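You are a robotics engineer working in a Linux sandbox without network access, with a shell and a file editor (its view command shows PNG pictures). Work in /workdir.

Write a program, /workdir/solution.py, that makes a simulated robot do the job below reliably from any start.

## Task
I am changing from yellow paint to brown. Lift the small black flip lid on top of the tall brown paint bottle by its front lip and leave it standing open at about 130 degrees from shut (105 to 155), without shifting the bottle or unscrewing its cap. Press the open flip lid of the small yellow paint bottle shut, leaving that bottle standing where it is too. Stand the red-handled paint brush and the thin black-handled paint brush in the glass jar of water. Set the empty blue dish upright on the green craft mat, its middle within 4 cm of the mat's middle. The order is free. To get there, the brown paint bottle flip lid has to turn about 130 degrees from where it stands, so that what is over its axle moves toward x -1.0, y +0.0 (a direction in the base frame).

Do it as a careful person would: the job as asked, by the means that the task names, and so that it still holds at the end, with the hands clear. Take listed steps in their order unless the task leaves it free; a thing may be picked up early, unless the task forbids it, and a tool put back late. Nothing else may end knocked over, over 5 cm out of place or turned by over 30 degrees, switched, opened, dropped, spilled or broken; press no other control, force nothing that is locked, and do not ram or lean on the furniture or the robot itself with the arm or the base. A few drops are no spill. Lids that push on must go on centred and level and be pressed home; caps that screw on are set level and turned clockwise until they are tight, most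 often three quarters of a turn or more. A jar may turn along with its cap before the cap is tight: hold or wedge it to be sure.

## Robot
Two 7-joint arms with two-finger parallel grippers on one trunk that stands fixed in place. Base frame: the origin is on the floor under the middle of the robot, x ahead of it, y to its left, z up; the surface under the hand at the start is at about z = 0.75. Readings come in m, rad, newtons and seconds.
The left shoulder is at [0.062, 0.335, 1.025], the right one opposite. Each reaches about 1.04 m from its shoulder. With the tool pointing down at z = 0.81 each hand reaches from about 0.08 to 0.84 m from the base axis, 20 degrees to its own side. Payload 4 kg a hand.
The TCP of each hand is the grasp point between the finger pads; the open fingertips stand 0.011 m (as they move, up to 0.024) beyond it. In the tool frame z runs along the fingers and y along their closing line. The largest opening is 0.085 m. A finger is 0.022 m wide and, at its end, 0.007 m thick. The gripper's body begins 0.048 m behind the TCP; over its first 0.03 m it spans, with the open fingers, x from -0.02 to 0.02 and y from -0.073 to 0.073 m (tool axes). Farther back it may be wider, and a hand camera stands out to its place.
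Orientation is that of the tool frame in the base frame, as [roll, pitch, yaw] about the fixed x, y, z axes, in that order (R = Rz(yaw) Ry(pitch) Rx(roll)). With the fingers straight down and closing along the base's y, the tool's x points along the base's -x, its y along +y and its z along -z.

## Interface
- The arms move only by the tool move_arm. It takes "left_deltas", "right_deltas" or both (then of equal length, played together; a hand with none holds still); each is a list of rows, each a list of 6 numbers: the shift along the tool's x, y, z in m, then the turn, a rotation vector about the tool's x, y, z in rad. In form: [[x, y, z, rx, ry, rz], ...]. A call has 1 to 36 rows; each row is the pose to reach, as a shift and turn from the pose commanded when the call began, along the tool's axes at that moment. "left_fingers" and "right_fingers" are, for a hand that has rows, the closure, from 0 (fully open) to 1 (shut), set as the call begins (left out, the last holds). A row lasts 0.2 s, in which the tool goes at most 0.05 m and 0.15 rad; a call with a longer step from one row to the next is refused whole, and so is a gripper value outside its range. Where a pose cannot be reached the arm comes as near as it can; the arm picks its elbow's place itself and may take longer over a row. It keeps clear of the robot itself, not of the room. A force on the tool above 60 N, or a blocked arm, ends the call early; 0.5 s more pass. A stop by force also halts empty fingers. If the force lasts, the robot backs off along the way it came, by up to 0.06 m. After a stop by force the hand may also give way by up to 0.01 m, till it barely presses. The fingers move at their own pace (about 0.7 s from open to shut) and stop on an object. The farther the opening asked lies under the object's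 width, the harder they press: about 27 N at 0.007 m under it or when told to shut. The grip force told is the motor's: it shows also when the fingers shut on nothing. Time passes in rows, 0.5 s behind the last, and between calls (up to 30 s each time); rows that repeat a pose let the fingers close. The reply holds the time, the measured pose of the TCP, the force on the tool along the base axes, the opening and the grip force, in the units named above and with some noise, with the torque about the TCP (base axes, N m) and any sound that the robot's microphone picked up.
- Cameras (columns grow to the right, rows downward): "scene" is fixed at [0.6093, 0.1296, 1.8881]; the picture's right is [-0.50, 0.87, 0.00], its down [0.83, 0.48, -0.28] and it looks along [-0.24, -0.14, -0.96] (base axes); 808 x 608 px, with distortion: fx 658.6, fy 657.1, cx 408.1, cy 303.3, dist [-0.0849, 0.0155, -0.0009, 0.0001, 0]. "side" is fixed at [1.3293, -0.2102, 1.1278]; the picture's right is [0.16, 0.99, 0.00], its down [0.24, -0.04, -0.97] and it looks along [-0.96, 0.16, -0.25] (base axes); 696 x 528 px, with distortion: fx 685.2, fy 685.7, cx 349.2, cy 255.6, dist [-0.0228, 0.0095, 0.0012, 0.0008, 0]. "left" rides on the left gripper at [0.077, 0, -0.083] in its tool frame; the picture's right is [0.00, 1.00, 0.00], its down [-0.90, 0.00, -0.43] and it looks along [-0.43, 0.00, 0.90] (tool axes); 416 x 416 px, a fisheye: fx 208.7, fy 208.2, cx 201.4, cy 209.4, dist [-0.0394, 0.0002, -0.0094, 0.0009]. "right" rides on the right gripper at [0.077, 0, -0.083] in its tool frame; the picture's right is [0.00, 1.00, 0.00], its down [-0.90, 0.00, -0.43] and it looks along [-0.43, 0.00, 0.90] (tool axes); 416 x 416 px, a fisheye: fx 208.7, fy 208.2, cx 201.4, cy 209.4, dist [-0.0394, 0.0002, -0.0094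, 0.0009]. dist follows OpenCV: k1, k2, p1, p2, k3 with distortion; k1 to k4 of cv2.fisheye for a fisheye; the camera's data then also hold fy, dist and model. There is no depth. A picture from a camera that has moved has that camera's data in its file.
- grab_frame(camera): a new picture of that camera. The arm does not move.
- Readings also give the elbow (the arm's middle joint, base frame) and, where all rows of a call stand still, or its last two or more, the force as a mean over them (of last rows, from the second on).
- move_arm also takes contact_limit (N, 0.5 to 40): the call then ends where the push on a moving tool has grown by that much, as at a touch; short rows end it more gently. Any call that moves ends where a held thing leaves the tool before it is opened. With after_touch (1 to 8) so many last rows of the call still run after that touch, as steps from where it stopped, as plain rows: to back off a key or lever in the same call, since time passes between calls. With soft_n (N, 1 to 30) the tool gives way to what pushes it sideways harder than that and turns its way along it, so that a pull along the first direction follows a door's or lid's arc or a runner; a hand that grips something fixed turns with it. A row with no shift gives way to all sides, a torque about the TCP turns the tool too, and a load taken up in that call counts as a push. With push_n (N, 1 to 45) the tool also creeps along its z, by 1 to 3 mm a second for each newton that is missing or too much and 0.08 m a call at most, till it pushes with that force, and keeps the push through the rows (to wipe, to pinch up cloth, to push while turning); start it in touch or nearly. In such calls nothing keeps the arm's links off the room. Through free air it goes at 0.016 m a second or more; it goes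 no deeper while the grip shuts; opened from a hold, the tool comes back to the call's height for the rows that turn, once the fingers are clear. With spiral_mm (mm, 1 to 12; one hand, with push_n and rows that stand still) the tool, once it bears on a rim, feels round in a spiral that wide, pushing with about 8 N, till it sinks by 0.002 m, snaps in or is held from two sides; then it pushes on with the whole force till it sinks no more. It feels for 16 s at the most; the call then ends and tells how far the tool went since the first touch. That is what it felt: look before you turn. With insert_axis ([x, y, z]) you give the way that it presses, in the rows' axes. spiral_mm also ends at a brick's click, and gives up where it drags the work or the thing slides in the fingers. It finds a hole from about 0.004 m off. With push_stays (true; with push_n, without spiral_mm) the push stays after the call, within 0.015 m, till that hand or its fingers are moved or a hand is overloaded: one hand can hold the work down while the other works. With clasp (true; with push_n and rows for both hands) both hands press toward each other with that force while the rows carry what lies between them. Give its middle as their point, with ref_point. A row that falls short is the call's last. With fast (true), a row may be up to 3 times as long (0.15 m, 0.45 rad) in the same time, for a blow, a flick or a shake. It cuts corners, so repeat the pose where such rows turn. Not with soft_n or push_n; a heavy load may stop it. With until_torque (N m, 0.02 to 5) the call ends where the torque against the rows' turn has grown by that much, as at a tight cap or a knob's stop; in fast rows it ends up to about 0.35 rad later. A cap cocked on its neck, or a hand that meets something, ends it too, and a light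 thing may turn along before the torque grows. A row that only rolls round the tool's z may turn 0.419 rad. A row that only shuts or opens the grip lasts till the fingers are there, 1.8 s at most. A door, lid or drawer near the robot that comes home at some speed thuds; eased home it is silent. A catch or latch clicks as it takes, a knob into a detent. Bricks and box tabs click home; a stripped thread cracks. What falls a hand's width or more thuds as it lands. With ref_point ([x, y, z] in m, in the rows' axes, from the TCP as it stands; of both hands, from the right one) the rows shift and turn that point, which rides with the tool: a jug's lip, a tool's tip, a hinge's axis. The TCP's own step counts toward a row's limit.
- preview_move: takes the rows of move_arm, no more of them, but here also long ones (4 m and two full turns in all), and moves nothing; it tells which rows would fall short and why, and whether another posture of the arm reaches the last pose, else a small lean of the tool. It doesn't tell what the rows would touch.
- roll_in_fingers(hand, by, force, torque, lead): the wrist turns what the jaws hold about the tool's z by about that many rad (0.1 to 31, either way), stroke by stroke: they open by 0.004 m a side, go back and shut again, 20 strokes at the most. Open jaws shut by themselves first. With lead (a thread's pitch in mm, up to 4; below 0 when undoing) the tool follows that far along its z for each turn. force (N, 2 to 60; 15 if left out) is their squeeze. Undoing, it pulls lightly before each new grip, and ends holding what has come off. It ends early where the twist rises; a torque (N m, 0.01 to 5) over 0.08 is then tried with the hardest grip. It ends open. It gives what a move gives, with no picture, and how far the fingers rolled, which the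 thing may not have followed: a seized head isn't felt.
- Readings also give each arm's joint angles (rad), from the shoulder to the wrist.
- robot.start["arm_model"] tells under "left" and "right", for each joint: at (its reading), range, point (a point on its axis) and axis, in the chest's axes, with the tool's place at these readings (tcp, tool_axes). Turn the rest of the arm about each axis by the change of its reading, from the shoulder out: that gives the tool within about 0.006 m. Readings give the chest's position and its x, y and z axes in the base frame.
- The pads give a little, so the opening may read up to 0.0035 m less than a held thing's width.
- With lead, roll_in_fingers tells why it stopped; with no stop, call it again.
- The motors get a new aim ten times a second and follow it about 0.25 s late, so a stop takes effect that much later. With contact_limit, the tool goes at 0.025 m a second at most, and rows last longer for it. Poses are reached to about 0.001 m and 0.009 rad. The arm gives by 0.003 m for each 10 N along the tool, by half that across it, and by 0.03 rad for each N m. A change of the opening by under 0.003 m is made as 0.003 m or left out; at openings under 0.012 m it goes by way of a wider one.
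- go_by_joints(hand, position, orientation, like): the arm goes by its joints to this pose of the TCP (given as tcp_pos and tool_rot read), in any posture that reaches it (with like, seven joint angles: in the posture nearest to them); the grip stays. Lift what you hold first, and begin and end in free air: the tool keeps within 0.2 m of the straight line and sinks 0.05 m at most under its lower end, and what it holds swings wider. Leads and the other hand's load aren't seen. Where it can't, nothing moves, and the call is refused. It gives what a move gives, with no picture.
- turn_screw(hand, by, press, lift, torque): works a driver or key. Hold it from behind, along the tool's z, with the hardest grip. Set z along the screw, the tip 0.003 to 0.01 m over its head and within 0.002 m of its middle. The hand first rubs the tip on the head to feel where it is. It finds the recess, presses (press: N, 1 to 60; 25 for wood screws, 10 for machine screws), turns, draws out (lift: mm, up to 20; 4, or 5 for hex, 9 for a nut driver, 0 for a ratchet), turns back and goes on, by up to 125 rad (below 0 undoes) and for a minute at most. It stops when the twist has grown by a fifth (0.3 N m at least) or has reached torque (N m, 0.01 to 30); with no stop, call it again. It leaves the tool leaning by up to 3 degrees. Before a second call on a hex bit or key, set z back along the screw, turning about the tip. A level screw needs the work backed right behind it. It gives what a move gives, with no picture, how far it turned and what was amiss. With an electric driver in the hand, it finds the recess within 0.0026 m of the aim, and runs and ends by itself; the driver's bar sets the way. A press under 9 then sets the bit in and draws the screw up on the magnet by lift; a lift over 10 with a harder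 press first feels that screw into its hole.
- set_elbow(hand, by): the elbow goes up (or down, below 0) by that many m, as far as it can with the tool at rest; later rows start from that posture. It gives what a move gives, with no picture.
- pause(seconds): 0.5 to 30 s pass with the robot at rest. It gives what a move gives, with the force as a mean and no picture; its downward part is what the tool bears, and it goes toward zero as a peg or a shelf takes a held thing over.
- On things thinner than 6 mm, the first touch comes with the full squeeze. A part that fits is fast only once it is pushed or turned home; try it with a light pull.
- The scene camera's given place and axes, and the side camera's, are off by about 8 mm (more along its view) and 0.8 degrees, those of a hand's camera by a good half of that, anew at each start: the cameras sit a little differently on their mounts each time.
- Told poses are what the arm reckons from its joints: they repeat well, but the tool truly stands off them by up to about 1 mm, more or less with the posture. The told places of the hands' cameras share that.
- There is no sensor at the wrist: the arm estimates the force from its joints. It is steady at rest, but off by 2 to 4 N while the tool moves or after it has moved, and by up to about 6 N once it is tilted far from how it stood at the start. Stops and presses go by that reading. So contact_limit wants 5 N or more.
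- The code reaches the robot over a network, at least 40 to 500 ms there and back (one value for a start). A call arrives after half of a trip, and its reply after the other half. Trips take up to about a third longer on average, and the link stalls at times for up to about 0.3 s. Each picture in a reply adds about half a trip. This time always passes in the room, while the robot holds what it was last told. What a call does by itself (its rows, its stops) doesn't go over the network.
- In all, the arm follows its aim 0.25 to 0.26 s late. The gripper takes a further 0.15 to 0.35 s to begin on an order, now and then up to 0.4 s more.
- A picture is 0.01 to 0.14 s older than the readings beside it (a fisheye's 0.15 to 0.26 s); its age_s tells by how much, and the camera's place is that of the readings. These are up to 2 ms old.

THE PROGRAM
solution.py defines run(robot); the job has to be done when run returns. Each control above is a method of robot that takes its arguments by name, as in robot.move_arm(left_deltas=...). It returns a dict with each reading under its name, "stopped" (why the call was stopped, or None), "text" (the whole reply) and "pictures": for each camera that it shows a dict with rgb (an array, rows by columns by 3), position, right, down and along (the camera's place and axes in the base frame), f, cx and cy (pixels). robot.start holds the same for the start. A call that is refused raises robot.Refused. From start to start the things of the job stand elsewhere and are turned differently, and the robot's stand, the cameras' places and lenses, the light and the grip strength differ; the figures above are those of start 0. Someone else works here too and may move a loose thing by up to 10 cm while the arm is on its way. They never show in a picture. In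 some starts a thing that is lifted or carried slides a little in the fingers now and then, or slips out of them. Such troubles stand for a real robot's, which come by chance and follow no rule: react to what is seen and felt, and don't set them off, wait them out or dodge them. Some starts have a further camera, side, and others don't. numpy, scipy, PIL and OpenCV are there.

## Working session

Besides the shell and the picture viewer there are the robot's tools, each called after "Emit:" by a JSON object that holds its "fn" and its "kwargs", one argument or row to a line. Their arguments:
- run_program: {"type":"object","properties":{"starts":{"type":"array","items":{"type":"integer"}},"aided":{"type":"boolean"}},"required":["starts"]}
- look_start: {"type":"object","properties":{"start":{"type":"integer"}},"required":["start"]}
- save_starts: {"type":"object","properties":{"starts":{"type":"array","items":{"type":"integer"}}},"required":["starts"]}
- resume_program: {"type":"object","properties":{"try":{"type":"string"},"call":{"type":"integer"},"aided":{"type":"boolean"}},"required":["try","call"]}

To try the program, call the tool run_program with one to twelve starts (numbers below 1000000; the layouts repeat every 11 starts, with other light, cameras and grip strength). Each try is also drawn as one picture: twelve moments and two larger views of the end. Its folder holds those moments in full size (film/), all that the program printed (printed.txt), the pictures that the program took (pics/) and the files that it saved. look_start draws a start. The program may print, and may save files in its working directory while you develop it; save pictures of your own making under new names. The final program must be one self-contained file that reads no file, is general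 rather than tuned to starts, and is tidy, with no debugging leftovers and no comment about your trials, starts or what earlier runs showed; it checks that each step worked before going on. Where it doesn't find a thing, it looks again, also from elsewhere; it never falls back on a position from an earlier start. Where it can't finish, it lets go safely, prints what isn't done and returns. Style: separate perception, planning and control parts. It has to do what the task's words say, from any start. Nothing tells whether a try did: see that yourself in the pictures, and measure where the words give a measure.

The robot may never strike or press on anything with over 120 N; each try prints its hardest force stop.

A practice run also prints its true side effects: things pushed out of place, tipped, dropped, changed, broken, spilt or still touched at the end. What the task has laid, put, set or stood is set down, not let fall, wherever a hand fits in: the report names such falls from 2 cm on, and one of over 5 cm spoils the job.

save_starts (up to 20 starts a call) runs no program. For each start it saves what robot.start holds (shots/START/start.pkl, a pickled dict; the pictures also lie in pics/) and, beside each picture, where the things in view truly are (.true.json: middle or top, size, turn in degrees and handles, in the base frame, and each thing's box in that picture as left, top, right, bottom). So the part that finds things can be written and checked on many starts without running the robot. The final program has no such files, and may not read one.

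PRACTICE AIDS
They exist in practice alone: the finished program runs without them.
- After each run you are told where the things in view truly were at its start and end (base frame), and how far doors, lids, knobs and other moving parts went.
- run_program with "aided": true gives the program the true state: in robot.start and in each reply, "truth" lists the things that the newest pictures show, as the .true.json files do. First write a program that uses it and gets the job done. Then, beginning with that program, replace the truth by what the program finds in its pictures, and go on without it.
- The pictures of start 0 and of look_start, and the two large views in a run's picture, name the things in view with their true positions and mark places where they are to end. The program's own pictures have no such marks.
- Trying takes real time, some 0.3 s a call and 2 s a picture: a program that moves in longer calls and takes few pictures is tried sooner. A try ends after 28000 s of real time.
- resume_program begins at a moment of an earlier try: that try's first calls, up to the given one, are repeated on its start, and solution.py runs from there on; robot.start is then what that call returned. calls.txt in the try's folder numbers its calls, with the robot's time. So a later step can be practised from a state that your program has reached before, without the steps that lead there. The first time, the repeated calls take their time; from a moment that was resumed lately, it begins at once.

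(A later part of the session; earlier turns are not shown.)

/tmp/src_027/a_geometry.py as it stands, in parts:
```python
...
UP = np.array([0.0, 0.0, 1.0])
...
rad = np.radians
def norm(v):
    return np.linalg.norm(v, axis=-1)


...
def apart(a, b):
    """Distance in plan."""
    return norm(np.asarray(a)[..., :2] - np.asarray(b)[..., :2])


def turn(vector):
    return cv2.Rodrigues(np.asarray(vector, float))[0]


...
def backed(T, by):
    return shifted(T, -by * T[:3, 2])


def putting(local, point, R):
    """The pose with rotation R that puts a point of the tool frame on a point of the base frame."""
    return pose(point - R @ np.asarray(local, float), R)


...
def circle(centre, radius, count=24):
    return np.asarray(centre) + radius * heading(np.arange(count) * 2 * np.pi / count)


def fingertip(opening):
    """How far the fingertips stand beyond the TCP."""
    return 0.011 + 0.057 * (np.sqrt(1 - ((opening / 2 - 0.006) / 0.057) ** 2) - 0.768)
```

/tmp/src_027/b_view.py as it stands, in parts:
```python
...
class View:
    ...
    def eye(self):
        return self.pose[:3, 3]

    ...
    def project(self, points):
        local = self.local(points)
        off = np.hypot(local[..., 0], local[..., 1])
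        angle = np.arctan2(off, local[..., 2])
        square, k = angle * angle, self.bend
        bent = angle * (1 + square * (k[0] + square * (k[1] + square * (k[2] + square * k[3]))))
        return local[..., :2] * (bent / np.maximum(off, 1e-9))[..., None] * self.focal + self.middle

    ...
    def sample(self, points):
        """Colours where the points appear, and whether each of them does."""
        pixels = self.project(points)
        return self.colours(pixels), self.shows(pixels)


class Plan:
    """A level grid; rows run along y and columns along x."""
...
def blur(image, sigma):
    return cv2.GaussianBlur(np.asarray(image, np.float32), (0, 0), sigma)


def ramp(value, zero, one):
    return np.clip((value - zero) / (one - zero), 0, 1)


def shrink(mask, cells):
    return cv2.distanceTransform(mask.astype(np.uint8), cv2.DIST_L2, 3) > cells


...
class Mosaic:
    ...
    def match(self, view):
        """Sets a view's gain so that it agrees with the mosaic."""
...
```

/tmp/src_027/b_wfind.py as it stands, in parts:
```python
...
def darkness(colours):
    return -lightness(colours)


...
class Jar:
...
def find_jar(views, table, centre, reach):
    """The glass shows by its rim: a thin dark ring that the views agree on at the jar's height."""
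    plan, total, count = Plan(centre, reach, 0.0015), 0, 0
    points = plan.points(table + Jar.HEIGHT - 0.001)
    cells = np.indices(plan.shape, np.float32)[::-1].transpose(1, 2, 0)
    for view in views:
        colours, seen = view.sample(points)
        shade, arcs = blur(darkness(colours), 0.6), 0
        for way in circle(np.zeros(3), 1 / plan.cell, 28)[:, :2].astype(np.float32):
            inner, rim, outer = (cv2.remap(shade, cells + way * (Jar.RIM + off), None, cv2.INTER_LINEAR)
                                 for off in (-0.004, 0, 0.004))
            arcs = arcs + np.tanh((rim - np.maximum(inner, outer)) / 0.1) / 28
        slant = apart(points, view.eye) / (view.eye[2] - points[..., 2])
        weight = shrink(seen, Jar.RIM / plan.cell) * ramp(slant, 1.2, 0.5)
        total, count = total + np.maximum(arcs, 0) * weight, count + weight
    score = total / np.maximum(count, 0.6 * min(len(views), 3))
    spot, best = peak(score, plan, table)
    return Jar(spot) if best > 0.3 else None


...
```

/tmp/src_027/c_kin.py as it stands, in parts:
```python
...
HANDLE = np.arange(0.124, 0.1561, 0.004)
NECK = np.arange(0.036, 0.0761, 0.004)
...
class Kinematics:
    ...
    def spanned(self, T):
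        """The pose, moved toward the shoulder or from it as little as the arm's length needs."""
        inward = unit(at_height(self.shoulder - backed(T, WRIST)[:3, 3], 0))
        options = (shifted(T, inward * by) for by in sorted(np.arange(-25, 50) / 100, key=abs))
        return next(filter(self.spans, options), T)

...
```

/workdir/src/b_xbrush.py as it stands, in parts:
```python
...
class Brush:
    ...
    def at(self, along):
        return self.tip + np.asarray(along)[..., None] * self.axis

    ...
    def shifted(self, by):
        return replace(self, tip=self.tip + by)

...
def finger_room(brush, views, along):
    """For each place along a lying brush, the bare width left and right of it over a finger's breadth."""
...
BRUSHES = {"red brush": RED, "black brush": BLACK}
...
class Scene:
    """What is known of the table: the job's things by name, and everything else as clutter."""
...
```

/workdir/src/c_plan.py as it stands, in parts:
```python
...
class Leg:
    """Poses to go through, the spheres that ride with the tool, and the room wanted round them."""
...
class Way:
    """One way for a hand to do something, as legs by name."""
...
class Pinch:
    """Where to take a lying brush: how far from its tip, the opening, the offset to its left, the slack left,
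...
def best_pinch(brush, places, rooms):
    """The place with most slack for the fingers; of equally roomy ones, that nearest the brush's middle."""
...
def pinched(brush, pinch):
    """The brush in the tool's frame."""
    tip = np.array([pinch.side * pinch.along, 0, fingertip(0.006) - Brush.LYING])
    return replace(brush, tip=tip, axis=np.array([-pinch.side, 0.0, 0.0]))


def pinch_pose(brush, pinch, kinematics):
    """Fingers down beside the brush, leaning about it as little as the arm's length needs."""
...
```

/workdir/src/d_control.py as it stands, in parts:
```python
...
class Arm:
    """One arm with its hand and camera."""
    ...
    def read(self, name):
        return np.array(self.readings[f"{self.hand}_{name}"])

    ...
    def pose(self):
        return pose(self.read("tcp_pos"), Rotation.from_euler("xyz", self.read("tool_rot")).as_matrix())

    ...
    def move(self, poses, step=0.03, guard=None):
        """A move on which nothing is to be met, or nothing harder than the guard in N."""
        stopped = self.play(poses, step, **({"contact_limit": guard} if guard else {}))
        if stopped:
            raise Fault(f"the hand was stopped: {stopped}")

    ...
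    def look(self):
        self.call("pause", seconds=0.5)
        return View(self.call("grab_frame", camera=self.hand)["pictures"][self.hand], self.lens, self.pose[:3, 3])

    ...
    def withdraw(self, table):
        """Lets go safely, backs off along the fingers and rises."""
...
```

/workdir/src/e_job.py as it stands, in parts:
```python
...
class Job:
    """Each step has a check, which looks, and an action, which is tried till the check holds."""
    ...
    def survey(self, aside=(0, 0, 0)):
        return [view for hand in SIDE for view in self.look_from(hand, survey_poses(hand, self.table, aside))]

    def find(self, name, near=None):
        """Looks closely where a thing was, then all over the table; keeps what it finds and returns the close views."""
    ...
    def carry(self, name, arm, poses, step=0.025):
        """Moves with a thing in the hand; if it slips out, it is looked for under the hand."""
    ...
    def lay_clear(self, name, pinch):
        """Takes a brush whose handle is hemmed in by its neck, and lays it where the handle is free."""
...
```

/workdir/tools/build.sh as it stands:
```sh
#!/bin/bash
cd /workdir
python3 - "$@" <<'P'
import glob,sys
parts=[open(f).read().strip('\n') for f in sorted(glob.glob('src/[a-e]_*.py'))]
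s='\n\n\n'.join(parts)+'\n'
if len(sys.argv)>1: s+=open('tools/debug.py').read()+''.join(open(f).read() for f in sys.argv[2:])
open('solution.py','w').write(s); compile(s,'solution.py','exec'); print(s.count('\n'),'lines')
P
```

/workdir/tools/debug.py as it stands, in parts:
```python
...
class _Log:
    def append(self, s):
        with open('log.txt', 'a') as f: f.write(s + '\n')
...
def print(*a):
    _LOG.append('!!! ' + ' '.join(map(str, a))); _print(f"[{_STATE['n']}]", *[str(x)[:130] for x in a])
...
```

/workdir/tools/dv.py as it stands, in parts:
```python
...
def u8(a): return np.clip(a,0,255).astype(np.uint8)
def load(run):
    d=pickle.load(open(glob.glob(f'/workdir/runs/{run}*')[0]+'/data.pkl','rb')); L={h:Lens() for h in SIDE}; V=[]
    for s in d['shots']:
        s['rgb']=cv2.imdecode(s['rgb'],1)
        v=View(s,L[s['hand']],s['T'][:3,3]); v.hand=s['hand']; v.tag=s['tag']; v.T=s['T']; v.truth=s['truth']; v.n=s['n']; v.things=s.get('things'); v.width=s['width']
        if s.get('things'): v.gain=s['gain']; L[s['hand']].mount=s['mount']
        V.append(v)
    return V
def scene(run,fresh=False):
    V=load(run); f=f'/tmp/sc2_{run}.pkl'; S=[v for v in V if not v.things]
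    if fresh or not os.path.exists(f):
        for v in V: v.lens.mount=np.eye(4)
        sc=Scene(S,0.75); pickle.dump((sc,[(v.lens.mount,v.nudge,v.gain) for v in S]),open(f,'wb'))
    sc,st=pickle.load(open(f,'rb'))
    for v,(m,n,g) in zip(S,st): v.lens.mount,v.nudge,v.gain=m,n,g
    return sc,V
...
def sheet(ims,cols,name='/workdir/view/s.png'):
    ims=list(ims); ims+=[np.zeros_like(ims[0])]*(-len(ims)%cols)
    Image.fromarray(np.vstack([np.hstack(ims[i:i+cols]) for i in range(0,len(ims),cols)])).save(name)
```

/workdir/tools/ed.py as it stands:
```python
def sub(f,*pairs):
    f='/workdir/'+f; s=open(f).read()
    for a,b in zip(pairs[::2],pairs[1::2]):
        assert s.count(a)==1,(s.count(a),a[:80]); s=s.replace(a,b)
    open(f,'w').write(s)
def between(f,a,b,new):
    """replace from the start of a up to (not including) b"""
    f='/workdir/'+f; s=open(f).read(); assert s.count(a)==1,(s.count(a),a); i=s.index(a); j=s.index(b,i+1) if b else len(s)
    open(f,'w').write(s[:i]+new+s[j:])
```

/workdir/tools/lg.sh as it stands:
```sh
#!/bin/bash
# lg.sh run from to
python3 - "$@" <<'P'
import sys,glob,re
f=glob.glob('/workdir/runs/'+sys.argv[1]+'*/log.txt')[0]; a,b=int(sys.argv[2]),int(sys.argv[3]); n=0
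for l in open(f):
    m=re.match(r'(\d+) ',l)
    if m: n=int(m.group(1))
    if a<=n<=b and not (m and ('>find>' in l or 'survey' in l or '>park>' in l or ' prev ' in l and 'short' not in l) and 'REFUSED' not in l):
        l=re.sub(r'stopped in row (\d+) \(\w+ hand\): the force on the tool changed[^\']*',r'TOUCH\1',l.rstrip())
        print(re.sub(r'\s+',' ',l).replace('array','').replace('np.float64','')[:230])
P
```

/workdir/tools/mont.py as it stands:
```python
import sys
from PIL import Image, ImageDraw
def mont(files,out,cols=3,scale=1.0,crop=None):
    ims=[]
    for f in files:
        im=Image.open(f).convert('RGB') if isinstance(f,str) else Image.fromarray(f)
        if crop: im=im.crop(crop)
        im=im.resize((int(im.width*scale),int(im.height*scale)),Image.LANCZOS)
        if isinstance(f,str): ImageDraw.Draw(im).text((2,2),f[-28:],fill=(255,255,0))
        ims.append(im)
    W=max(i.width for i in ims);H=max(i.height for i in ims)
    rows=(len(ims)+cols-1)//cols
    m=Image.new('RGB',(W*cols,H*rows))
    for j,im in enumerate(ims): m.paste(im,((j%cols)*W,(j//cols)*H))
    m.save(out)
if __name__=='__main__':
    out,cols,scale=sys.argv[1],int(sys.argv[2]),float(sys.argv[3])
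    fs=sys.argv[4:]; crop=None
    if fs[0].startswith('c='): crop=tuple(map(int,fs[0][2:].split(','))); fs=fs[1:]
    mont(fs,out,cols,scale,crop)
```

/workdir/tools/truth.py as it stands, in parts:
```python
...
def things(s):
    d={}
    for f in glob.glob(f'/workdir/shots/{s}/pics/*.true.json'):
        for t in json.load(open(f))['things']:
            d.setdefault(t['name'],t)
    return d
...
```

View /workdir/view/s.png

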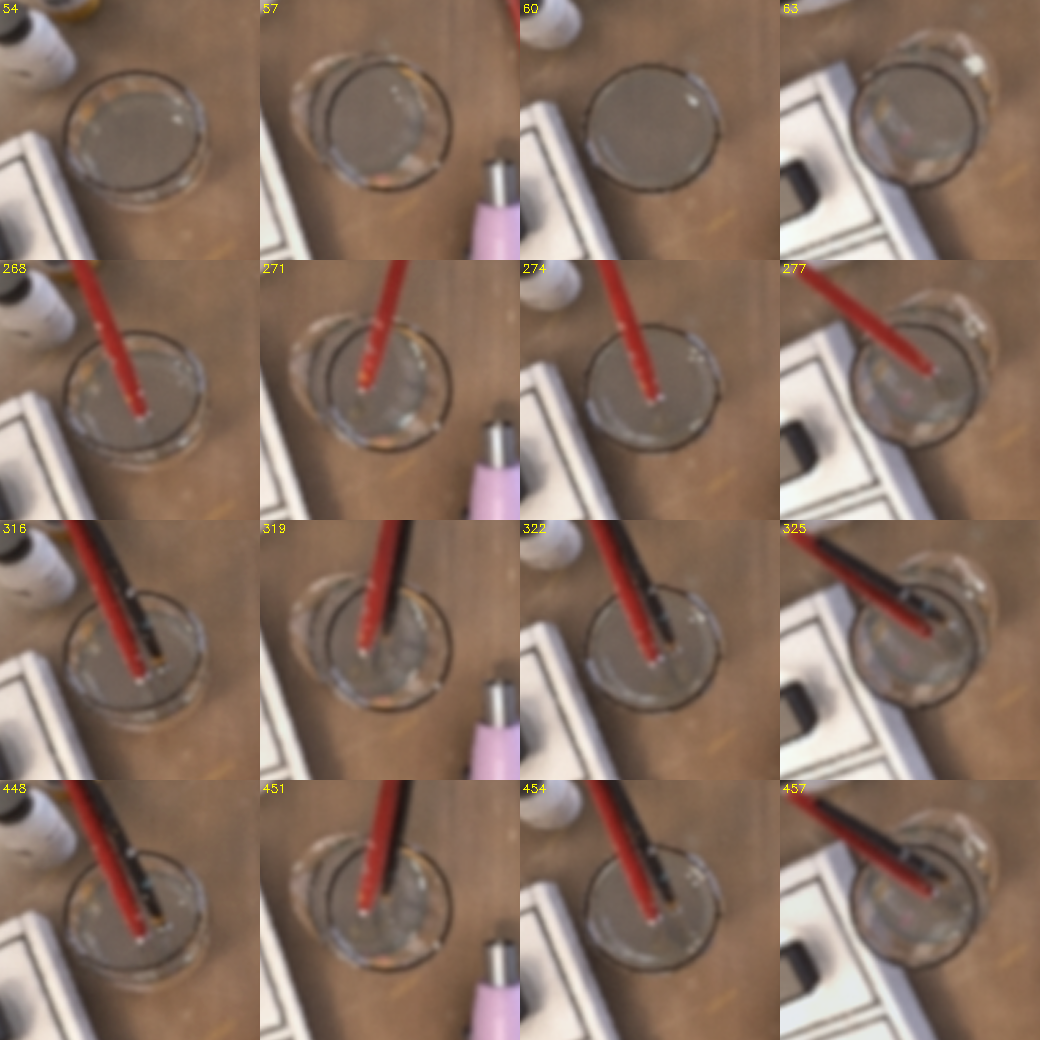

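```bash
cd /workdir; cat > /tmp/j0.py <<'E'
exec(open('/workdir/tools/dv.py').read())
import copy
G=[]
for r in sorted(glob.glob('runs/02[4679]_*')):
    r=os.path.basename(r); V=load(r); 
    for v in V: v.lens=v.lens
    W=[v for v in V if 'is_standing>find>look' in v.tag and v.things and v.things.get('jar')]
    groups=[W[i:i+4] for i in range(0,len(W),4)]
    groups=[g for g in groups if len(g)==4 and g[3].n-g[0].n<14 and apart(g[2].eye,g[2].things['jar']['foot'])<0.02]
    if r.startswith('027_start142'): groups=groups[:1]
    for g in [groups[0]]+groups[1:][-1:]: G.append((r,'close',g,g[0].things['jar']['foot']))
    for v in V:
        if v.tag.startswith('stand_brush>look') or 'carry_brush' in v.tag and v.T[2,2]<-0.95: G.append((r,'level',[v],v.things['jar']['foot']))
    S=[v for v in V if 'survey' in v.tag and v.things][:16]
    if len(S)==16 and not r.startswith('027_start142'): G.append((r,'survey',S,S[0].things['jar']['foot']))
pickle.dump(G,open('/tmp/jars.pkl','wb')); print(len(G))
E
python3 /tmp/j0.py; cat > /tmp/j1.py <<'E'
exec(open('/workdir/tools/dv.py').read())
G=pickle.load(open('/tmp/jars.pkl','rb'))
def score(views,table,centre,reach,wide=0.004,soft=0.1,floor=-1):
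    plan, total, count = Plan(centre, reach, 0.0015), 0, 0
    points = plan.points(table + Jar.HEIGHT - 0.001)
    cells = np.indices(plan.shape, np.float32)[::-1].transpose(1, 2, 0)
    for view in views:
        colours, seen = view.sample(points)
        shade, arcs = blur(darkness(colours), 0.6), 0
        for way in circle(np.zeros(3), 1 / plan.cell, 28)[:, :2].astype(np.float32):
            inner, rim, outer = (cv2.remap(shade, cells + way * (Jar.RIM + off), None, cv2.INTER_LINEAR) for off in (-wide, 0, wide))
            arcs = arcs + np.maximum(np.tanh((rim - np.maximum(inner, outer)) / soft),floor) / 28
        slant = apart(points, view.eye) / (view.eye[2] - points[..., 2])
        weight = shrink(seen, Jar.RIM / plan.cell) * ramp(slant, 1.2, 0.5)
        total, count = total + np.maximum(arcs, 0) * weight, count + weight
    s = total / np.maximum(count, 0.6 * min(len(views), 3)); d=apart(points,centre)
    return s[d<0.008].max(), s[d>0.012].max()
for kw in [{},dict(floor=-0.5),dict(soft=0.06),dict(wide=0.005),dict(wide=0.005,soft=0.06,floor=-0.5),dict(soft=0.06,floor=-0.5)]:
    print(kw)
    for kind in ('close','level','survey'):
        R=np.array([score(g,f[2],f,0.12 if kind=='level' else 0.2,**kw) for r,k,g,f in G if k==kind])
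        print('  ',kind,len(R),'true low',np.sort(R[:,0])[:7].round(2),'med',np.median(R[:,0]).round(2),'false high',np.sort(R[:,1])[-4:].round(2))
E
python3 /tmp/j1.py
```

```text
126
{}
   close 61 true low [0.26 0.31 0.38 0.42 0.42 0.45 0.46] med 0.61 false high [0.09 0.09 0.1  0.1 ]
   level 62 true low [0.07 0.23 0.24 0.26 0.27 0.36 0.37] med 0.62 false high [0.22 0.22 0.26 0.26]
   survey 3 true low [0.29 0.53 0.67] med 0.53 false high [0.03 0.04 0.05]
{'floor': -0.5}
   close 61 true low [0.36 0.37 0.45 0.49 0.5  0.51 0.52] med 0.66 false high [0.13 0.13 0.13 0.13]
   level 62 true low [0.16 0.34 0.34 0.35 0.36 0.44 0.45] med 0.66 false high [0.26 0.26 0.3  0.3 ]
   survey 3 true low [0.35 0.57 0.69] med 0.57 false high [0.08 0.08 0.08]
{'soft': 0.06}
   close 61 true low [0.29 0.34 0.42 0.43 0.43 0.46 0.48] med 0.63 false high [0.1  0.11 0.11 0.12]
   level 62 true low [0.1  0.23 0.25 0.28 0.29 0.37 0.38] med 0.64 false high [0.26 0.29 0.31 0.33]
   survey 3 true low [0.34 0.57 0.7 ] med 0.57 false high [0.05 0.06 0.07]
{'wide': 0.005}
   close 61 true low [0.27 0.33 0.38 0.41 0.43 0.44 0.44] med 0.6 false high [0.13 0.14 0.15 0.15]
   level 62 true low [0.06 0.18 0.22 0.26 0.36 0.37 0.37] med 0.62 false high [0.25 0.25 0.29 0.3 ]
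   survey 3 true low [0.37 0.55 0.71] med 0.55 false high [0.06 0.07 0.08]
{'wide': 0.005, 'soft': 0.06, 'floor': -0.5}
   close 61 true low [0.43 0.45 0.5  0.52 0.54 0.55 0.55] med 0.68 false high [0.2  0.2  0.21 0.22]
   level 62 true low [0.23 0.32 0.35 0.43 0.45 0.49 0.49] med 0.69 false high [0.34 0.34 0.36 0.39]
   survey 3 true low [0.51 0.65 0.78] med 0.65 false high [0.12 0.12 0.17]
{'soft': 0.06, 'floor': -0.5}
   close 61 true low [0.43 0.43 0.51 0.52 0.53 0.56 0.56] med 0.69 false high [0.15 0.16 0.16 0.17]
   level 62 true low [0.21 0.36 0.37 0.4  0.42 0.45 0.48] med 0.69 false high [0.31 0.33 0.35 0.36]
   survey 3 true low [0.43 0.63 0.74] med 0.63 false high [0.09 0.09 0.1 ]
```

```bash
cd /workdir; python3 - <<'E'
import sys; sys.path.insert(0,'/workdir/tools')
from ed import *
sub('src/b_wfind.py','arcs = arcs + np.tanh((rim - np.maximum(inner, outer)) / 0.1) / 28','arcs = arcs + np.maximum(np.tanh((rim - np.maximum(inner, outer)) / 0.06), -0.5) / 28')
exec(open('/workdir/tools/dv.py').read())
G=pickle.load(open('/tmp/jars.pkl','rb'))
for kind in ('close','level','survey'):
    e=[]
    for r,k,g,f in G:
        if k==kind:
            j=find_jar(g,f[2],f,0.12); e.append(round(apart(j.foot,f)*1000,1) if j else -1)
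    print(kind,sorted(e)[:3],sorted(e)[-5:])
E
cat > /tmp/x.py <<'E'

_init = Job.__init__
def _only(self, robot):
    _init(self, robot); self.steps = {k: v for k, v in self.steps.items() if 'brush' in k}
Job.__init__ = _only
_take, _seen = Job.take_brush, set()
def take_brush(self, name, way):
    if name in _seen or 'swing' not in way.legs: return _take(self, name, way)
    _seen.add(name)
    take = Arm.take
    def bent(arm, *a):
        T = arm.pose; tips = [0, 0, fingertip(0.006)]
        arm.move([putting(tips, carry(T, tips) + UP * 0.002, T[:3, :3] @ turn([0, -way.pinch.side * rad(13), 0]))], 0.01)
        take(arm, *a); arm.trail[0] = T
    Arm.take = bent
    try: arm, held = _take(self, name, way)
    finally: Arm.take = take
    print('bent', name, way.pinch.side)
    return arm, held
Job.take_brush = take_brush
_CAP = 450
E
tools/build.sh debug /tmp/x.py
```

```text
close [np.float64(0.0), np.float64(0.0), np.float64(0.0)] [np.float64(1.5), np.float64(1.5), np.float64(1.5), np.float64(1.5), np.float64(3.0)]
level [-1, np.float64(0.0), np.float64(0.0)] [np.float64(1.5), np.float64(1.5), np.float64(1.5), np.float64(2.1), np.float64(2.1)]
survey [np.float64(0.0), np.float64(0.0), np.float64(1.5)] [np.float64(0.0), np.float64(0.0), np.float64(1.5)]
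1964 lines
```

Emit:
{"fn": "run_program", "kwargs": {
  "starts": [126,127],
  "aided": true
}}

```text
start 126: the program ran to its end; ended at 899 s after 452 calls; force stops 0; side effects: none; picture: runs/030_start126/film.png
truly, at the start (base frame, m): brown paint bottle flip lid middle [0.587, 0.101, 0.9], turned to -0.0 degrees (shut 0.0, open 165.0); flat paint brush middle [0.614, -0.275, 0.754], turned -180.0 degrees; brush water jar middle [0.518, -0.336, 0.797], turned -178.0 degrees; round paint brush middle [0.729, -0.275, 0.754], turned -179.0 degrees; blue mixing dish middle [0.555, -0.245, 0.764], turned 90.0 degrees; green craft mat middle [0.453, 0.301, 0.751], turned 145.0 degrees; yellow paint bottle flip lid middle [0.453, -0.203, 0.855], turned to 100.0 degrees (shut 0.0, open 165.0); brown paint bottle cap middle [0.587, 0.101, 0.889], turned 90.0 degrees; loaded glue stick middle [0.287, 0.011, 0.881], slid to 0.0 (shut 0.0, open 0.055); white paint bottle flip lid middle [0.441, -0.245, 0.846], turned to -0.0 degrees (shut 0.0, open 165.0); brown paint bottle middle [0.587, 0.101, 0.821], turned 90.0 degrees; white paint bottle cap middle [0.44, -0.245, 0.835], turned 75.0 degrees; yellow paint bottle cap middle [0.47, -0.2, 0.835], turned 100.0 degrees; hot glue gun middle [0.304, -0.006, 0.827], turned 90.0 degrees; decoupage glue bottle flip lid middle [0.646, 0.11, 0.842], turned to -0.0 degrees (shut 0.0, open 165.0); decoupage glue bottle cap middle [0.645, 0.11, 0.832], turned 98.0 degrees
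truly, at the end (base frame, m): brown paint bottle flip lid middle [0.587, 0.101, 0.9], turned to -0.0 degrees (shut 0.0, open 165.0); flat paint brush middle [0.517, -0.328, 0.849], turned -178.0 degrees; brush water jar middle [0.518, -0.335, 0.797], turned -176.0 degrees; round paint brush middle [0.525, -0.35, 0.832], turned 159.0 degrees; blue mixing dish middle [0.555, -0.245, 0.764], turned 90.0 degrees; green craft mat middle [0.453, 0.301, 0.751], turned 145.0 degrees; yellow paint bottle flip lid middle [0.453, -0.203, 0.855], turned to 100.0 degrees (shut 0.0, open 165.0); yellow paint bottle cap middle [0.47, -0.2, 0.835], turned 100.0 degrees; white paint bottle flip lid middle [0.441, -0.245, 0.846], turned to -0.0 degrees (shut 0.0, open 165.0); white paint bottle cap middle [0.44, -0.245, 0.835], turned 75.0 degrees; yellow paint dish middle [0.565, -0.155, 0.764], turned 90.0 degrees; yellow paint bottle middle [0.47, -0.2, 0.794], turned 100.0 degrees; bare hexagon tag middle [0.685, -0.165, 0.752], turned 70.0 degrees; bare hexagon tag middle [0.655, -0.085, 0.752], turned 102.0 degrees; white paint bottle middle [0.44, -0.245, 0.794], turned 75.0 degrees; brown paint bottle cap middle [0.587, 0.101, 0.889], turned 90.0 degrees
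truly, parts that move: brown paint bottle flip lid turns from 0 (shut) to 165 (open) degrees: -0 at the start, -0 to -0 on the way, -0 at the end; yellow paint bottle flip lid turns from 0 (shut) to 165 (open) degrees: 100 at the start, 100 to 100 on the way, 100 at the end; loaded glue stick slides from 0 (shut) to 55 (open) mm: 0 at the start, 0 to 0 on the way, 0 at the end; white paint bottle flip lid turns from 0 (shut) to 165 (open) degrees: -0 at the start, -0 to -0 on the way, -0 at the end; decoupage glue bottle flip lid turns from 0 (shut) to 165 (open) degrees: -0 at the start, -0 to -0 on the way, -0 at the end; glue gun trigger turns from 0 (shut) to 20 (open) degrees: -0 at the start, -0 to -0 on the way, -0 at the end; glue gun switch slides from 0 (shut) to 5 (open) mm: -0 at the start, -0 to -0 on the way, -0 at the end; heat tool switch slides from 0 (shut) to 6 (open) mm: 0 at the start, 0 to 0 on the way, 0 at the end
[86] bent red brush 1
[244] Trying to stand the red brush in the jar: the red brush isn't found
[311] bent black brush 1
[451] Stopped: KeyError('too many calls')
[452]  **options)
  File "solution.py", line 1896, in call
    if _STATE['n'] > _CAP: raise KeyError('too many calls')

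start 127: the program ran to its end; ended at 842 s after 451 calls; force stops 0; side effects: none; picture: runs/030_start127/film.png
truly, at the start (base frame, m): brown paint bottle flip lid middle [0.638, 0.1, 0.9], turned to -0.0 degrees (shut 0.0, open 165.0); flat paint brush middle [0.664, -0.275, 0.754], turned -180.0 degrees; brush water jar middle [0.525, -0.335, 0.797], turned 90.0 degrees; round paint brush middle [0.779, -0.275, 0.754], turned -179.0 degrees; blue mixing dish middle [0.605, -0.245, 0.764], turned 90.0 degrees; green craft mat middle [0.504, 0.3, 0.751], turned 145.0 degrees; yellow paint bottle flip lid middle [0.503, -0.203, 0.855], turned to 100.0 degrees (shut 0.0, open 165.0); white paint bottle flip lid middle [0.49, -0.245, 0.846], turned to -0.0 degrees (shut 0.0, open 165.0); white paint bottle cap middle [0.49, -0.245, 0.835], turned 75.0 degrees; yellow paint bottle cap middle [0.52, -0.2, 0.835], turned 100.0 degrees; white paint bottle middle [0.49, -0.245, 0.794], turned 75.0 degrees; glue gun plug middle [0.411, -0.352, 0.789], turned 90.0 degrees; loaded glue stick middle [0.337, 0.011, 0.881], slid to 0.0 (shut 0.0, open 0.055); yellow paint bottle middle [0.52, -0.2, 0.794], turned 100.0 degrees; hot glue gun middle [0.354, -0.006, 0.827], turned 90.0 degrees; heat tool plug middle [0.411, -0.448, 0.789], turned 90.0 degrees
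truly, at the end (base frame, m): brown paint bottle flip lid middle [0.638, 0.1, 0.9], turned to -0.0 degrees (shut 0.0, open 165.0); flat paint brush middle [0.55, -0.374, 0.754], turned 153.0 degrees; brush water jar middle [0.523, -0.335, 0.797], turned 90.0 degrees; round paint brush middle [0.523, -0.336, 0.848], turned 1.0 degrees; blue mixing dish middle [0.605, -0.245, 0.764], turned 90.0 degrees; green craft mat middle [0.504, 0.3, 0.751], turned 145.0 degrees; yellow paint bottle flip lid middle [0.504, -0.203, 0.855], turned to 95.1 degrees (shut 0.0, open 165.0); white paint bottle flip lid middle [0.49, -0.245, 0.846], turned to -0.0 degrees (shut 0.0, open 165.0); white paint bottle cap middle [0.49, -0.245, 0.835], turned 75.0 degrees; yellow paint bottle cap middle [0.52, -0.2, 0.835], turned 100.0 degrees; glue gun plug middle [0.411, -0.352, 0.789], turned 90.0 degrees; white paint bottle middle [0.49, -0.245, 0.794], turned 75.0 degrees; yellow paint bottle middle [0.52, -0.2, 0.794], turned 100.0 degrees; heat tool plug middle [0.411, -0.448, 0.789], turned 90.0 degrees; yellow paint dish middle [0.615, -0.155, 0.764], turned 90.0 degrees; craft heat tool middle [0.588, -0.511, 0.776], turned 82.0 degrees
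truly, parts that move: brown paint bottle flip lid turns from 0 (shut) to 165 (open) degrees: -0 at the start, -0 to -0 on the way, -0 at the end; yellow paint bottle flip lid turns from 0 (shut) to 165 (open) degrees: 100 at the start, 95.1 to 100 on the way, 95.1 at the end; white paint bottle flip lid turns from 0 (shut) to 165 (open) degrees: -0 at the start, -0 to -0 on the way, -0 at the end; loaded glue stick slides from 0 (shut) to 55 (open) mm: 0 at the start, 0 to 0 on the way, 0 at the end; heat tool switch slides from 0 (shut) to 6 (open) mm: 0 at the start, 0 to 0 on the way, 0 at the end; glue gun switch slides from 0 (shut) to 5 (open) mm: -0 at the start, -0 to -0 on the way, -0 at the end; glue gun trigger turns from 0 (shut) to 20 (open) degrees: -0 at the start, -0 to -0 on the way, -0 at the end; decoupage glue bottle flip lid turns from 0 (shut) to 165 (open) degrees: -0 at the start, -0 to -0 on the way, -0 at the end
[86] bent red brush 1
[245] Trying to stand the red brush in the jar: the red brush isn't found
[312] bent black brush -1
[451] Stopped: KeyError('too many calls')
[451] Not done: stand the red brush in the jar; stand the black brush in the jar
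[451] real 694 cpu 180
```

```bash
cd /workdir; for s in 126 127; do tools/lg.sh 030_start$s 85 100 | cut -c1-150 | grep -v "rise>move\|travel>" | uniq | head -34;  tools/lg.sh 030_start$s 310 324 | cut -c1-150 | grep -v "rise>move\|travel>" | uniq | head -30; done; cat > /tmp/a.py <<'E'
exec(open('/workdir/tools/dv.py').read())
ims=[]
for r in ('030_start126','030_start127'):
    V=load(r)
    ims+=[u8(v.raw*v.gain) for v in V if 'carry_brush' in v.tag][:4]
sheet(ims,4)
E
python3 /tmp/a.py
```

```text
85 t172 r move stand_brush>take_brush>take_brush>move [ 0.6125 -0.3299 0.7779] F[-0.8 1.7 0.5] w0.0153
 TRUE flat ~ush [0.613, -0.275, 0.754] 90
 HELD flat [59. 1. 11.] tilt 90
86 t173 r move stand_brush>take_brush>take_brush>take>grip [ 0.6127 -0.3297 0.778 ] F[-0.6 1.1 1. ] w0.0065
!!! bent red brush 1
 TRUE flat ~ush [0.52, -0.355, 1.018] 76
 HELD flat [59. 1. 10.] tilt 76
87 t177 r move stand_brush>carry_brush>carry>move [ 0.5188 -0.4142 1.028 ] F[-1.2 1.6 1.1] w0.0065
 TRUE flat ~ush [0.52, -0.355, 1.017] 76
 HELD flat [59. 1. 10.] tilt 76
 TRUE flat ~ush [0.52, -0.364, 0.97] 145
 HELD flat [59. 1. 11.] tilt 145
90 t182 r move stand_brush>carry_brush>carry>move [ 0.5192 -0.376 1.0286] F[-0.9 1.2 1.5] w0.0065
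 TRUE flat ~ush [0.52, -0.363, 0.97] 144
 HELD flat [59. 1. 10.] tilt 144
 TRUE flat ~ush [0.519, -0.361, 0.939] 144
 HELD flat [59. 0. 10.] tilt 144
93 t186 r move stand_brush>move [ 0.5185 -0.3739 0.9979] F[-0.3 1.8 2. ] w0.0065
 TRUE flat ~ush [0.518, -0.326, 0.862] 119
 HELD flat [ 50. 0. -10.] tilt 119
94 t191 r move stand_brush>touch_down>feel [ 0.5179 -0.3537 0.9042] F[-1.7 -0.2 1.8] w0.0065
 TRUE flat ~ush [0.518, -0.324, 0.86] 117
 HELD flat [ 49. -0. -11.] tilt 117
95 t192 r move stand_brush>touch_down>feel [ 0.5183 -0.3528 0.9008] F[-0.9 0.8 3.3] w0.0065
 TRUE flat ~ush [0.519, -0.328, 0.849] 91
96 t194 r move stand_brush>release>grip [ 0.5183 -0.3528 0.9009] F[-1.1 0.7 2.7] w0.0248
 TRUE flat ~ush [0.519, -0.328, 0.849] 89
97 t195 r move withdraw>withdraw>move [ 0.5186 -0.3063 0.9199] F[-0.8 -0.3 0.6] w0.0248
310 t613 r move stand_brush>take_brush>take_brush>move [ 0.468 -0.0888 0.7762] F[ 0.6 -1.2 2.7] w0.0173
 TRUE round~ush [0.46, -0.061, 0.754] 90
 HELD round [33. 0. 15.] tilt 90
311 t615 r move stand_brush>take_brush>take_brush>take>grip [ 0.4677 -0.0888 0.7762] F[-0.1 1.2 4.4] w0.0065
!!! bent black brush 1
 TRUE round~ush [0.516, -0.379, 1.012] 76
 HELD round [33. 0. 15.] tilt 76
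312 t620 r move stand_brush>carry_brush>carry>move [ 0.5158 -0.412 1.0274] F[0.8 0.7 0.8] w0.0065
 TRUE round~ush [0.516, -0.379, 1.012] 77
 HELD round [33. 0. 15.] tilt 77
 TRUE round~ush [0.525, -0.364, 0.963] 145
 HELD round [33. -1. 15.] tilt 145
315 t625 r move stand_brush>carry_brush>carry>move [ 0.5255 -0.3624 0.9995] F[-0.1 -0.5 -0.2] w0.0065
 TRUE round~ush [0.525, -0.364, 0.963] 144
 HELD round [33. -0. 15.] tilt 144
 TRUE round~ush [0.525, -0.365, 0.931] 145
 HELD round [32. 0. 15.] tilt 145
318 t629 r move stand_brush>move [ 0.5247 -0.3631 0.9667] F[-0.3 1. 1.4] w0.0065
 TRUE flat ~ush [0.517, -0.327, 0.854] 102; round~ush [0.526, -0.35, 0.848] 151
 HELD flat [36. -9. -7.] tilt 102
 HELD round [33. 0. 17.] tilt 151
319 t634 r move stand_brush>touch_down>feel [ 0.5256 -0.3467 0.8853] F[-0.8 -1.4 2.2] w0.0065 ["TOUCH23's line, as far along as "]
 TRUE flat ~ush [0.517, -0.327, 0.854] 103; round~ush [0.525, -0.35, 0.832] 150
320 t636 r move stand_brush>release>grip [ 0.5256 -0.3469 0.8853] F[-0.9 -1.4 2.4] w0.0248
 TRUE flat ~ush [0.517, -0.328, 0.849] 89
321 t637 r move withdraw>withdraw>move [ 0.5257 -0.3005 0.904 ] F[0.1 0.5 0.3] w0.0248
85 t167 r move stand_brush>take_brush>take_brush>move [ 0.6615 -0.3308 0.7757] F[ 2.1 -0.2 1.7] w0.0147
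 TRUE flat ~ush [0.661, -0.275, 0.754] 90
 HELD flat [59. -0. 8.] tilt 90
86 t169 r move stand_brush>take_brush>take_brush>take>grip [ 0.6619 -0.3306 0.7756] F[2.4 0.5 1.8] w0.0064
!!! bent red brush 1
 TRUE flat ~ush [0.658, -0.293, 1.019] 76
 HELD flat [59. 0. 8.] tilt 76
87 t174 r move stand_brush>carry_brush>carry>move [ 0.5991 -0.2993 1.0274] F[ 2.1 -2.6 0.9] w0.0064
 TRUE flat ~ush [0.524, -0.319, 1.018] 78
 HELD flat [61. -0. 9.] tilt 78
88 t178 r move stand_brush>carry_brush>carry>move [ 0.5239 -0.2579 1.0275] F[1.8 0.8 0.7] w0.0064
 HELD flat [61. 0. 9.] tilt 78
 TRUE flat ~ush [0.525, -0.309, 0.966] 147
 HELD flat [63. -0. 10.] tilt 147
91 t182 r move stand_brush>carry_brush>carry>move [ 0.5248 -0.2952 1.0284] F[ 0. 2.5 -0.5] w0.0064
 HELD flat [63. -0. 11.] tilt 147
 TRUE flat ~ush [0.524, -0.308, 0.934] 147
 HELD flat [63. 1. 10.] tilt 147
94 t185 r move stand_brush>move [ 0.5247 -0.2939 0.9962] F[-0.3 1.7 0.4] w0.0064
 TRUE flat ~ush [0.524, -0.336, 0.888] 125; brush~jar [0.525, -0.365, 0.807] 32
 HELD flat [55. 0. -9.] tilt 125
95 t190 r move stand_brush>touch_down>feel [ 0.5245 -0.3068 0.9357] F[-0.6 1.1 0.5] w0.0064 ["TOUCH18's line, as far along as "]
 TRUE flat ~ush [0.524, -0.349, 0.859] 118; brush~jar [0.523, -0.335, 0.797] 0
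 HELD flat [ 50. -0. -15.] tilt 118
96 t192 r move stand_brush>touch_down>feel [ 0.5238 -0.3162 0.8999] F[0. 1.6 0.3] w0.0064
 TRUE flat ~ush [0.525, -0.35, 0.85] 92
97 t194 r move stand_brush>release>grip [ 0.524 -0.3162 0.8999] F[0.1 1.6 0.3] w0.0248
 TRUE flat ~ush [0.525, -0.349, 0.849] 89
98 t195 r move withdraw>withdraw>move [ 0.524 -0.3629 0.9186] F[-0.6 2.1 -1.6] w0.0248
310 t589 r move stand_brush>take_brush>take_brush>touch_down>feel [ 0.5362 -0.1166 0.7741] F[0.9 0.3 1.5] w0.0173 ["TOUCH17's line, as far along as "]
 HELD round [-34. -1. 15.] tilt 89
311 t590 r move stand_brush>take_brush>take_brush>move [ 0.5318 -0.1194 0.7759] F[2.6 1.1 0.5] w0.0173
 HELD round [-34. -0. 14.] tilt 89
312 t591 r move stand_brush>take_brush>take_brush>take>grip [ 0.5317 -0.1193 0.7757] F[2. 2.1 3.2] w0.0064
!!! bent black brush -1
 TRUE round~ush [0.525, -0.447, 1.012] 76
 HELD round [-34. 0. 15.] tilt 76
313 t597 r move stand_brush>carry_brush>carry>move [ 0.5247 -0.4126 1.0269] F[ 1.7 1.6 -0.8] w0.0064
 TRUE round~ush [0.525, -0.447, 1.011] 76
 HELD round [-35. 0. 15.] tilt 76
 TRUE round~ush [0.523, -0.305, 0.961] 145
 HELD round [-34. -0. 15.] tilt 145
316 t601 r move stand_brush>carry_brush>carry>move [ 0.5231 -0.3067 0.9983] F[1.2 1.7 0.1] w0.0064
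 TRUE round~ush [0.523, -0.305, 0.961] 144
 HELD round [-34. -0. 15.] tilt 144
 TRUE round~ush [0.523, -0.305, 0.93] 144
 HELD round [-34. 0. 15.] tilt 144
319 t604 r move stand_brush>move [ 0.5228 -0.3061 0.9676] F[-1. 1.5 0.6] w0.0064
 TRUE flat ~ush [0.55, -0.374, 0.754] 90; round~ush [0.522, -0.335, 0.853] 99
 HELD round [-22. -0. -1.] tilt 99
320 t610 r move stand_brush>touch_down>feel [ 0.5224 -0.326 0.8736] F[-0.9 1.9 0.3] w0.0064 ['heard: thud']
 TRUE round~ush [0.523, -0.337, 0.852] 96
 HELD round [-21. -0. -1.] tilt 96
321 t611 r move stand_brush>touch_down>feel [ 0.5231 -0.3278 0.8709] F[-1.5 2.6 1. ] w0.0064
 TRUE round~ush [0.523, -0.336, 0.848] 90
322 t612 r move stand_brush>release>grip [ 0.5231 -0.3278 0.8709] F[-1.2 2.7 0.2] w0.0248
323 t613 r move withdraw>withdraw>move [ 0.5232 -0.3742 0.8891] F[-0.9 1.3 -1.4] w0.0248
```

View /workdir/view/s.png

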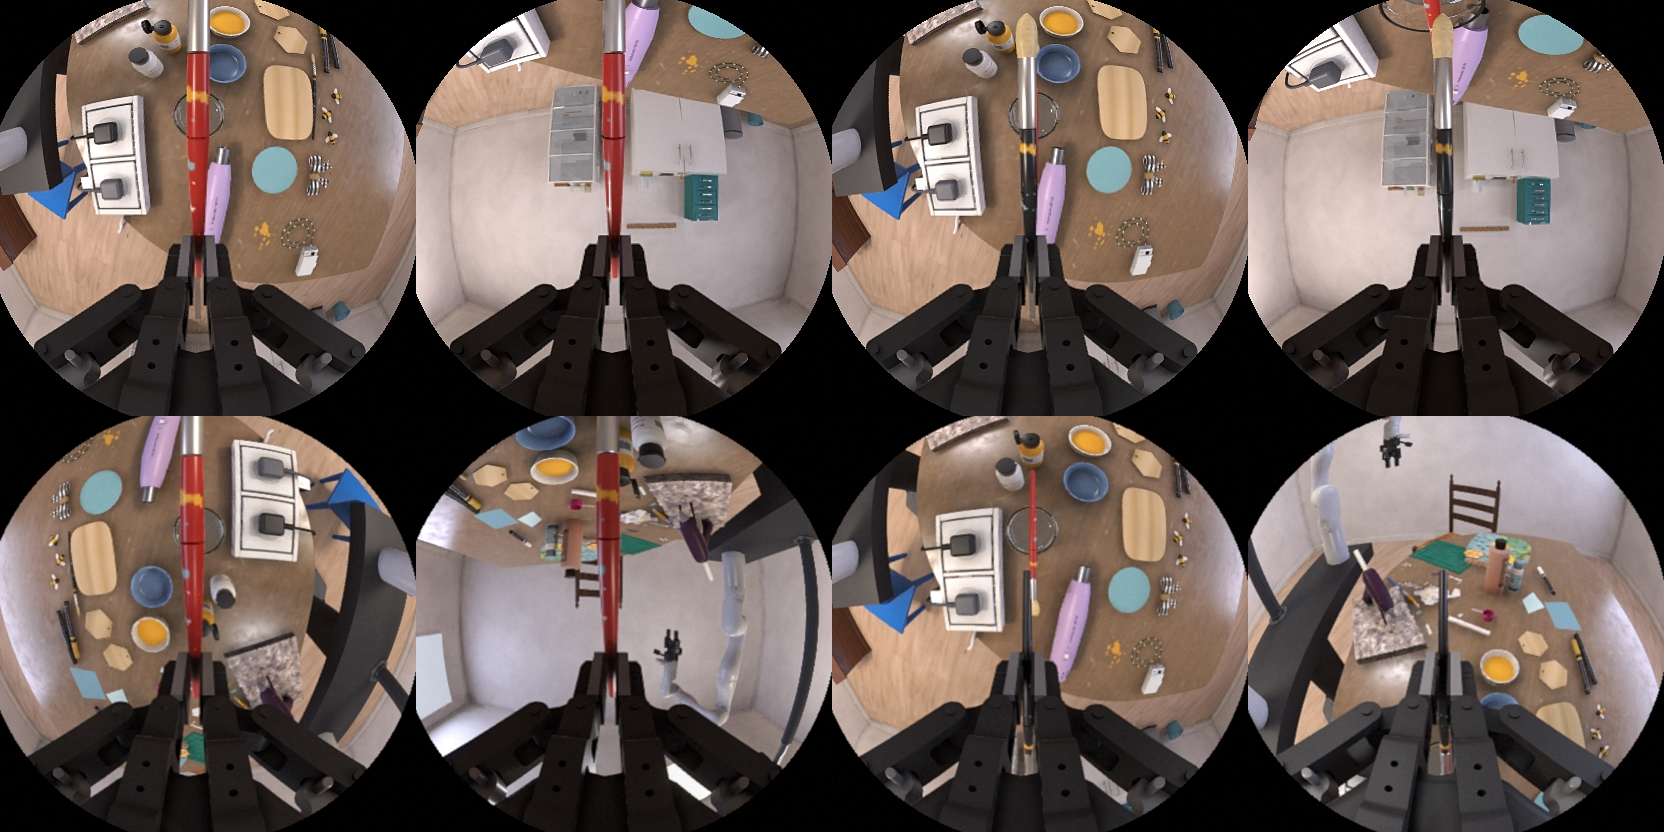

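```bash
cd /workdir; cat > /tmp/c.py <<'E'
exec(open('/workdir/tools/dv.py').read())
import re,copy
D=pickle.load(open('/tmp/held.pkl','rb'))
for r in sorted(glob.glob('runs/029_*')+glob.glob('runs/03*')):
    r=os.path.basename(r)
    V=load(r); log=open('runs/'+r+'/log.txt').read().split('\n')
    for i,v in enumerate(V):
        if 'carry_brush' in v.tag:
            u=[w for w in V[:i] if 'take_brush' in w.tag][-1]
            j=max(k for k,l in enumerate(log) if re.match(r'\d+ ',l) and int(l.split()[0])<v.n)
            name=[l for l in log[:j] if '# find' in l and 'brush' in l][-1].split()[2]+' brush'
            along=float([l for l in log[:j] if 'best_pinch' in l][-1].split()[2])
            side=-1 if u.things[name]['axis']@u.T[:3,0]>0 else 1
            D.append(dict(run=r,n=v.n,name=name,along=along,side=side,view=v))
def off(held, view):
    along = np.arange(held.head - 0.03, held.length, 0.0005)
    pixels = view.project(carry(view.tool, [held.at(along) + [0, aside, 0] for aside in (0, -0.001, 0.001)]))
    handle = np.median(held.colour(view.colours(pixels)),0) > held.plain
    handle2 = held.colour(view.colours(pixels)).max(0) > held.plain
    o=[]
    for h in (handle,handle2):
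        edge = np.cumsum(0.35 - h[:120]).argmax()
        o.append(np.sign(edge-60)*norm(pixels[0,edge]-pixels[0,60]))
    return o+[norm(pixels[0,handle2]-pixels[0,-1]).min() if handle2.any() else 99]
for d in sorted(D,key=lambda d:(d['name'],d['side'])):
    held=pinched(BRUSHES[d['name']],Pinch(d['along'],0,0,0,d['side']))
    print(d['run'][:3],d['run'][-3:],d['name'][:3],d['side'],'%4.0f %4.0f %4.0f'%tuple(off(held,d['view'])))
E
python3 /tmp/c.py | paste - - - -
```

```text
024 119 bla -1   -2   -3    4	024 121 bla -1    3   -4    5	024 122 bla -1   -4   -4    4	024 123 bla -1    4    3    2
026 126 bla -1    2    1    8	026 127 bla -1   -0   -0   13	026 128 bla -1    0    0    8	026 129 bla -1    2    2    6
026 130 bla -1    2    2    6	026 132 bla -1    2    2    6	026 133 bla -1    4   -3    3	026 135 bla -1    1    1    6
026 136 bla -1    4    3    4	027 137 bla -1    1    1    6	027 138 bla -1    4    4    2	027 139 bla -1    3    3    4
027 140 bla -1    4    4    1	027 141 bla -1   -4   -4    2	027 143 bla -1    2    2    5	027 146 bla -1    3    3    2
027 147 bla -1    6    5    0	027 148 bla -1    4    4    3	029 142 bla -1    4    4    6	029 142 bla -1    4    3    0
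030 127 bla -1  -16  -16    1	030 127 bla -1  -16  -16    0	024 120 bla 1   -2   -2    0	024 124 bla 1   -1   -1    0
026 125 bla 1   -1   -1    0	026 131 bla 1    1    1    0	026 134 bla 1   -1   -1    0	027 141 bla 1   -2   -2    0
027 144 bla 1   -2   -3    2	027 145 bla 1   -2   -2    0	030 126 bla 1    8    8   13	030 126 bla 1    8    8   14
026 131 red -1   -9   -9   13	027 142 red -1   18   18   16	024 119 red 1    0    0    0	024 120 red 1   -8   -8    0
024 121 red 1    1    1    0	024 122 red 1   -3   -3    0	024 123 red 1    0   -1    0	024 124 red 1   -3   -3    0
026 125 red 1   -1   -1    0	026 126 red 1   -1   -1    0	026 127 red 1   -1   -1    0	026 128 red 1   -2   -2    0
026 129 red 1   -1   -1    0	026 130 red 1   -1   -2    0	026 132 red 1   -2   -2    0	026 133 red 1   -1   -2    0
026 134 red 1    0    0    0	026 135 red 1   -1   -1    0	026 136 red 1    1    0    0	027 137 red 1    1    1    0
027 138 red 1   -1   -1    0	027 139 red 1   -3   -3    0	027 140 red 1    0    0    0	027 141 red 1   -2   -2    0
027 143 red 1   -5   -5    0	027 144 red 1   -2   -2    0	027 145 red 1   -1   -1    0	027 146 red 1   -9   -9    0
027 147 red 1    0   -1    0	027 148 red 1   -5   -5    0	029 142 red 1    0    0    1	029 142 red 1    1    1    7
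030 126 red 1   41   -7   10	030 126 red 1   -6   -6   10	030 127 red 1  -14  -14    9	030 127 red 1  -17  -17   11
```

```bash
cd /workdir; cat > /tmp/x.py <<'E'

_REC = []
def _run(robot):
    job = Job(robot); job.scene = Scene(job.survey(), job.table); job.find('jar')
    for name in ('red brush', 'black brush'):
        for side in (1, -1):
            job.recent = {}
            views, brush = job.find(name), job.scene.things[name]
            pinch = best_pinch(brush, HANDLE, finger_room(brush, views, HANDLE))
            if pinch.slack < 0.0035:
                job.lay_clear(name, best_pinch(brush, NECK, finger_room(brush, views, NECK))); job.withdraw(); job.recent = {}
                views, brush = job.find(name), job.scene.things[name]
                pinch = best_pinch(brush, HANDLE, finger_room(brush, views, HANDLE))
            pinch = replace(pinch, side=side); kin = job.kinematics['right']
            grasp = pinch_pose(brush, pinch, kin)
            way = Way('right', 0, {'a': Leg([backed(grasp, 0.08), grasp], None, 0)}, pinch)
            try:
                arm, held = job.take_brush(name, way)
                T = arm.pose; tips = [0, 0, fingertip(0.006) - 0.003]
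                job.look(arm); ref = len(_SHOTS) - 1
                for k, tilt in enumerate((0, -10, 7, 13, 22, 0)):
                    B = putting(tips, carry(T, tips) + UP * 0.011 * np.sin(rad(abs(tilt))), T[:3, :3] @ turn([0, side * rad(tilt), 0]))
                    if k: arm.move([shifted(T, UP * 0.07), shifted(B, UP * 0.02), B], 0.02)
                    H = kin.spanned(shifted(T, UP * 0.25))
                    sign = -np.sign(arm.read('joint angles')[6])
                    H2 = kin.spanned(pose(H[:3, 3], H[:3, :3] @ turn([0, 0, sign * 0.3 * (k + 1)]) @ turn([0, -side * rad(35) * (k % 2), 0])))
                    arm.move([shifted(B, UP * 0.05), H, H2], 0.045)
                    job.look(arm)
                    t = [t for t in arm.readings['truth'] if t['name'].startswith('flat' if name[0] == 'r' else 'round')]
                    _REC.append(dict(name=name, side=side, tilt=tilt, ref=ref, shot=len(_SHOTS) - 1, tip=held.tip, axis=held.axis,
                                     true=carry(np.linalg.inv(arm.pose), t[0]['centre']) if t else None))
                    arm.move([H], 0.045)
                arm.trail[1:] = [shifted(T, UP * 0.05)]
            except Fault as f: print(name, side, f)
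            job.withdraw()
            pickle.dump(_REC, open('rec.pkl', 'wb'))
E
tools/build.sh debug /tmp/x.py
```

```text
1979 lines
```

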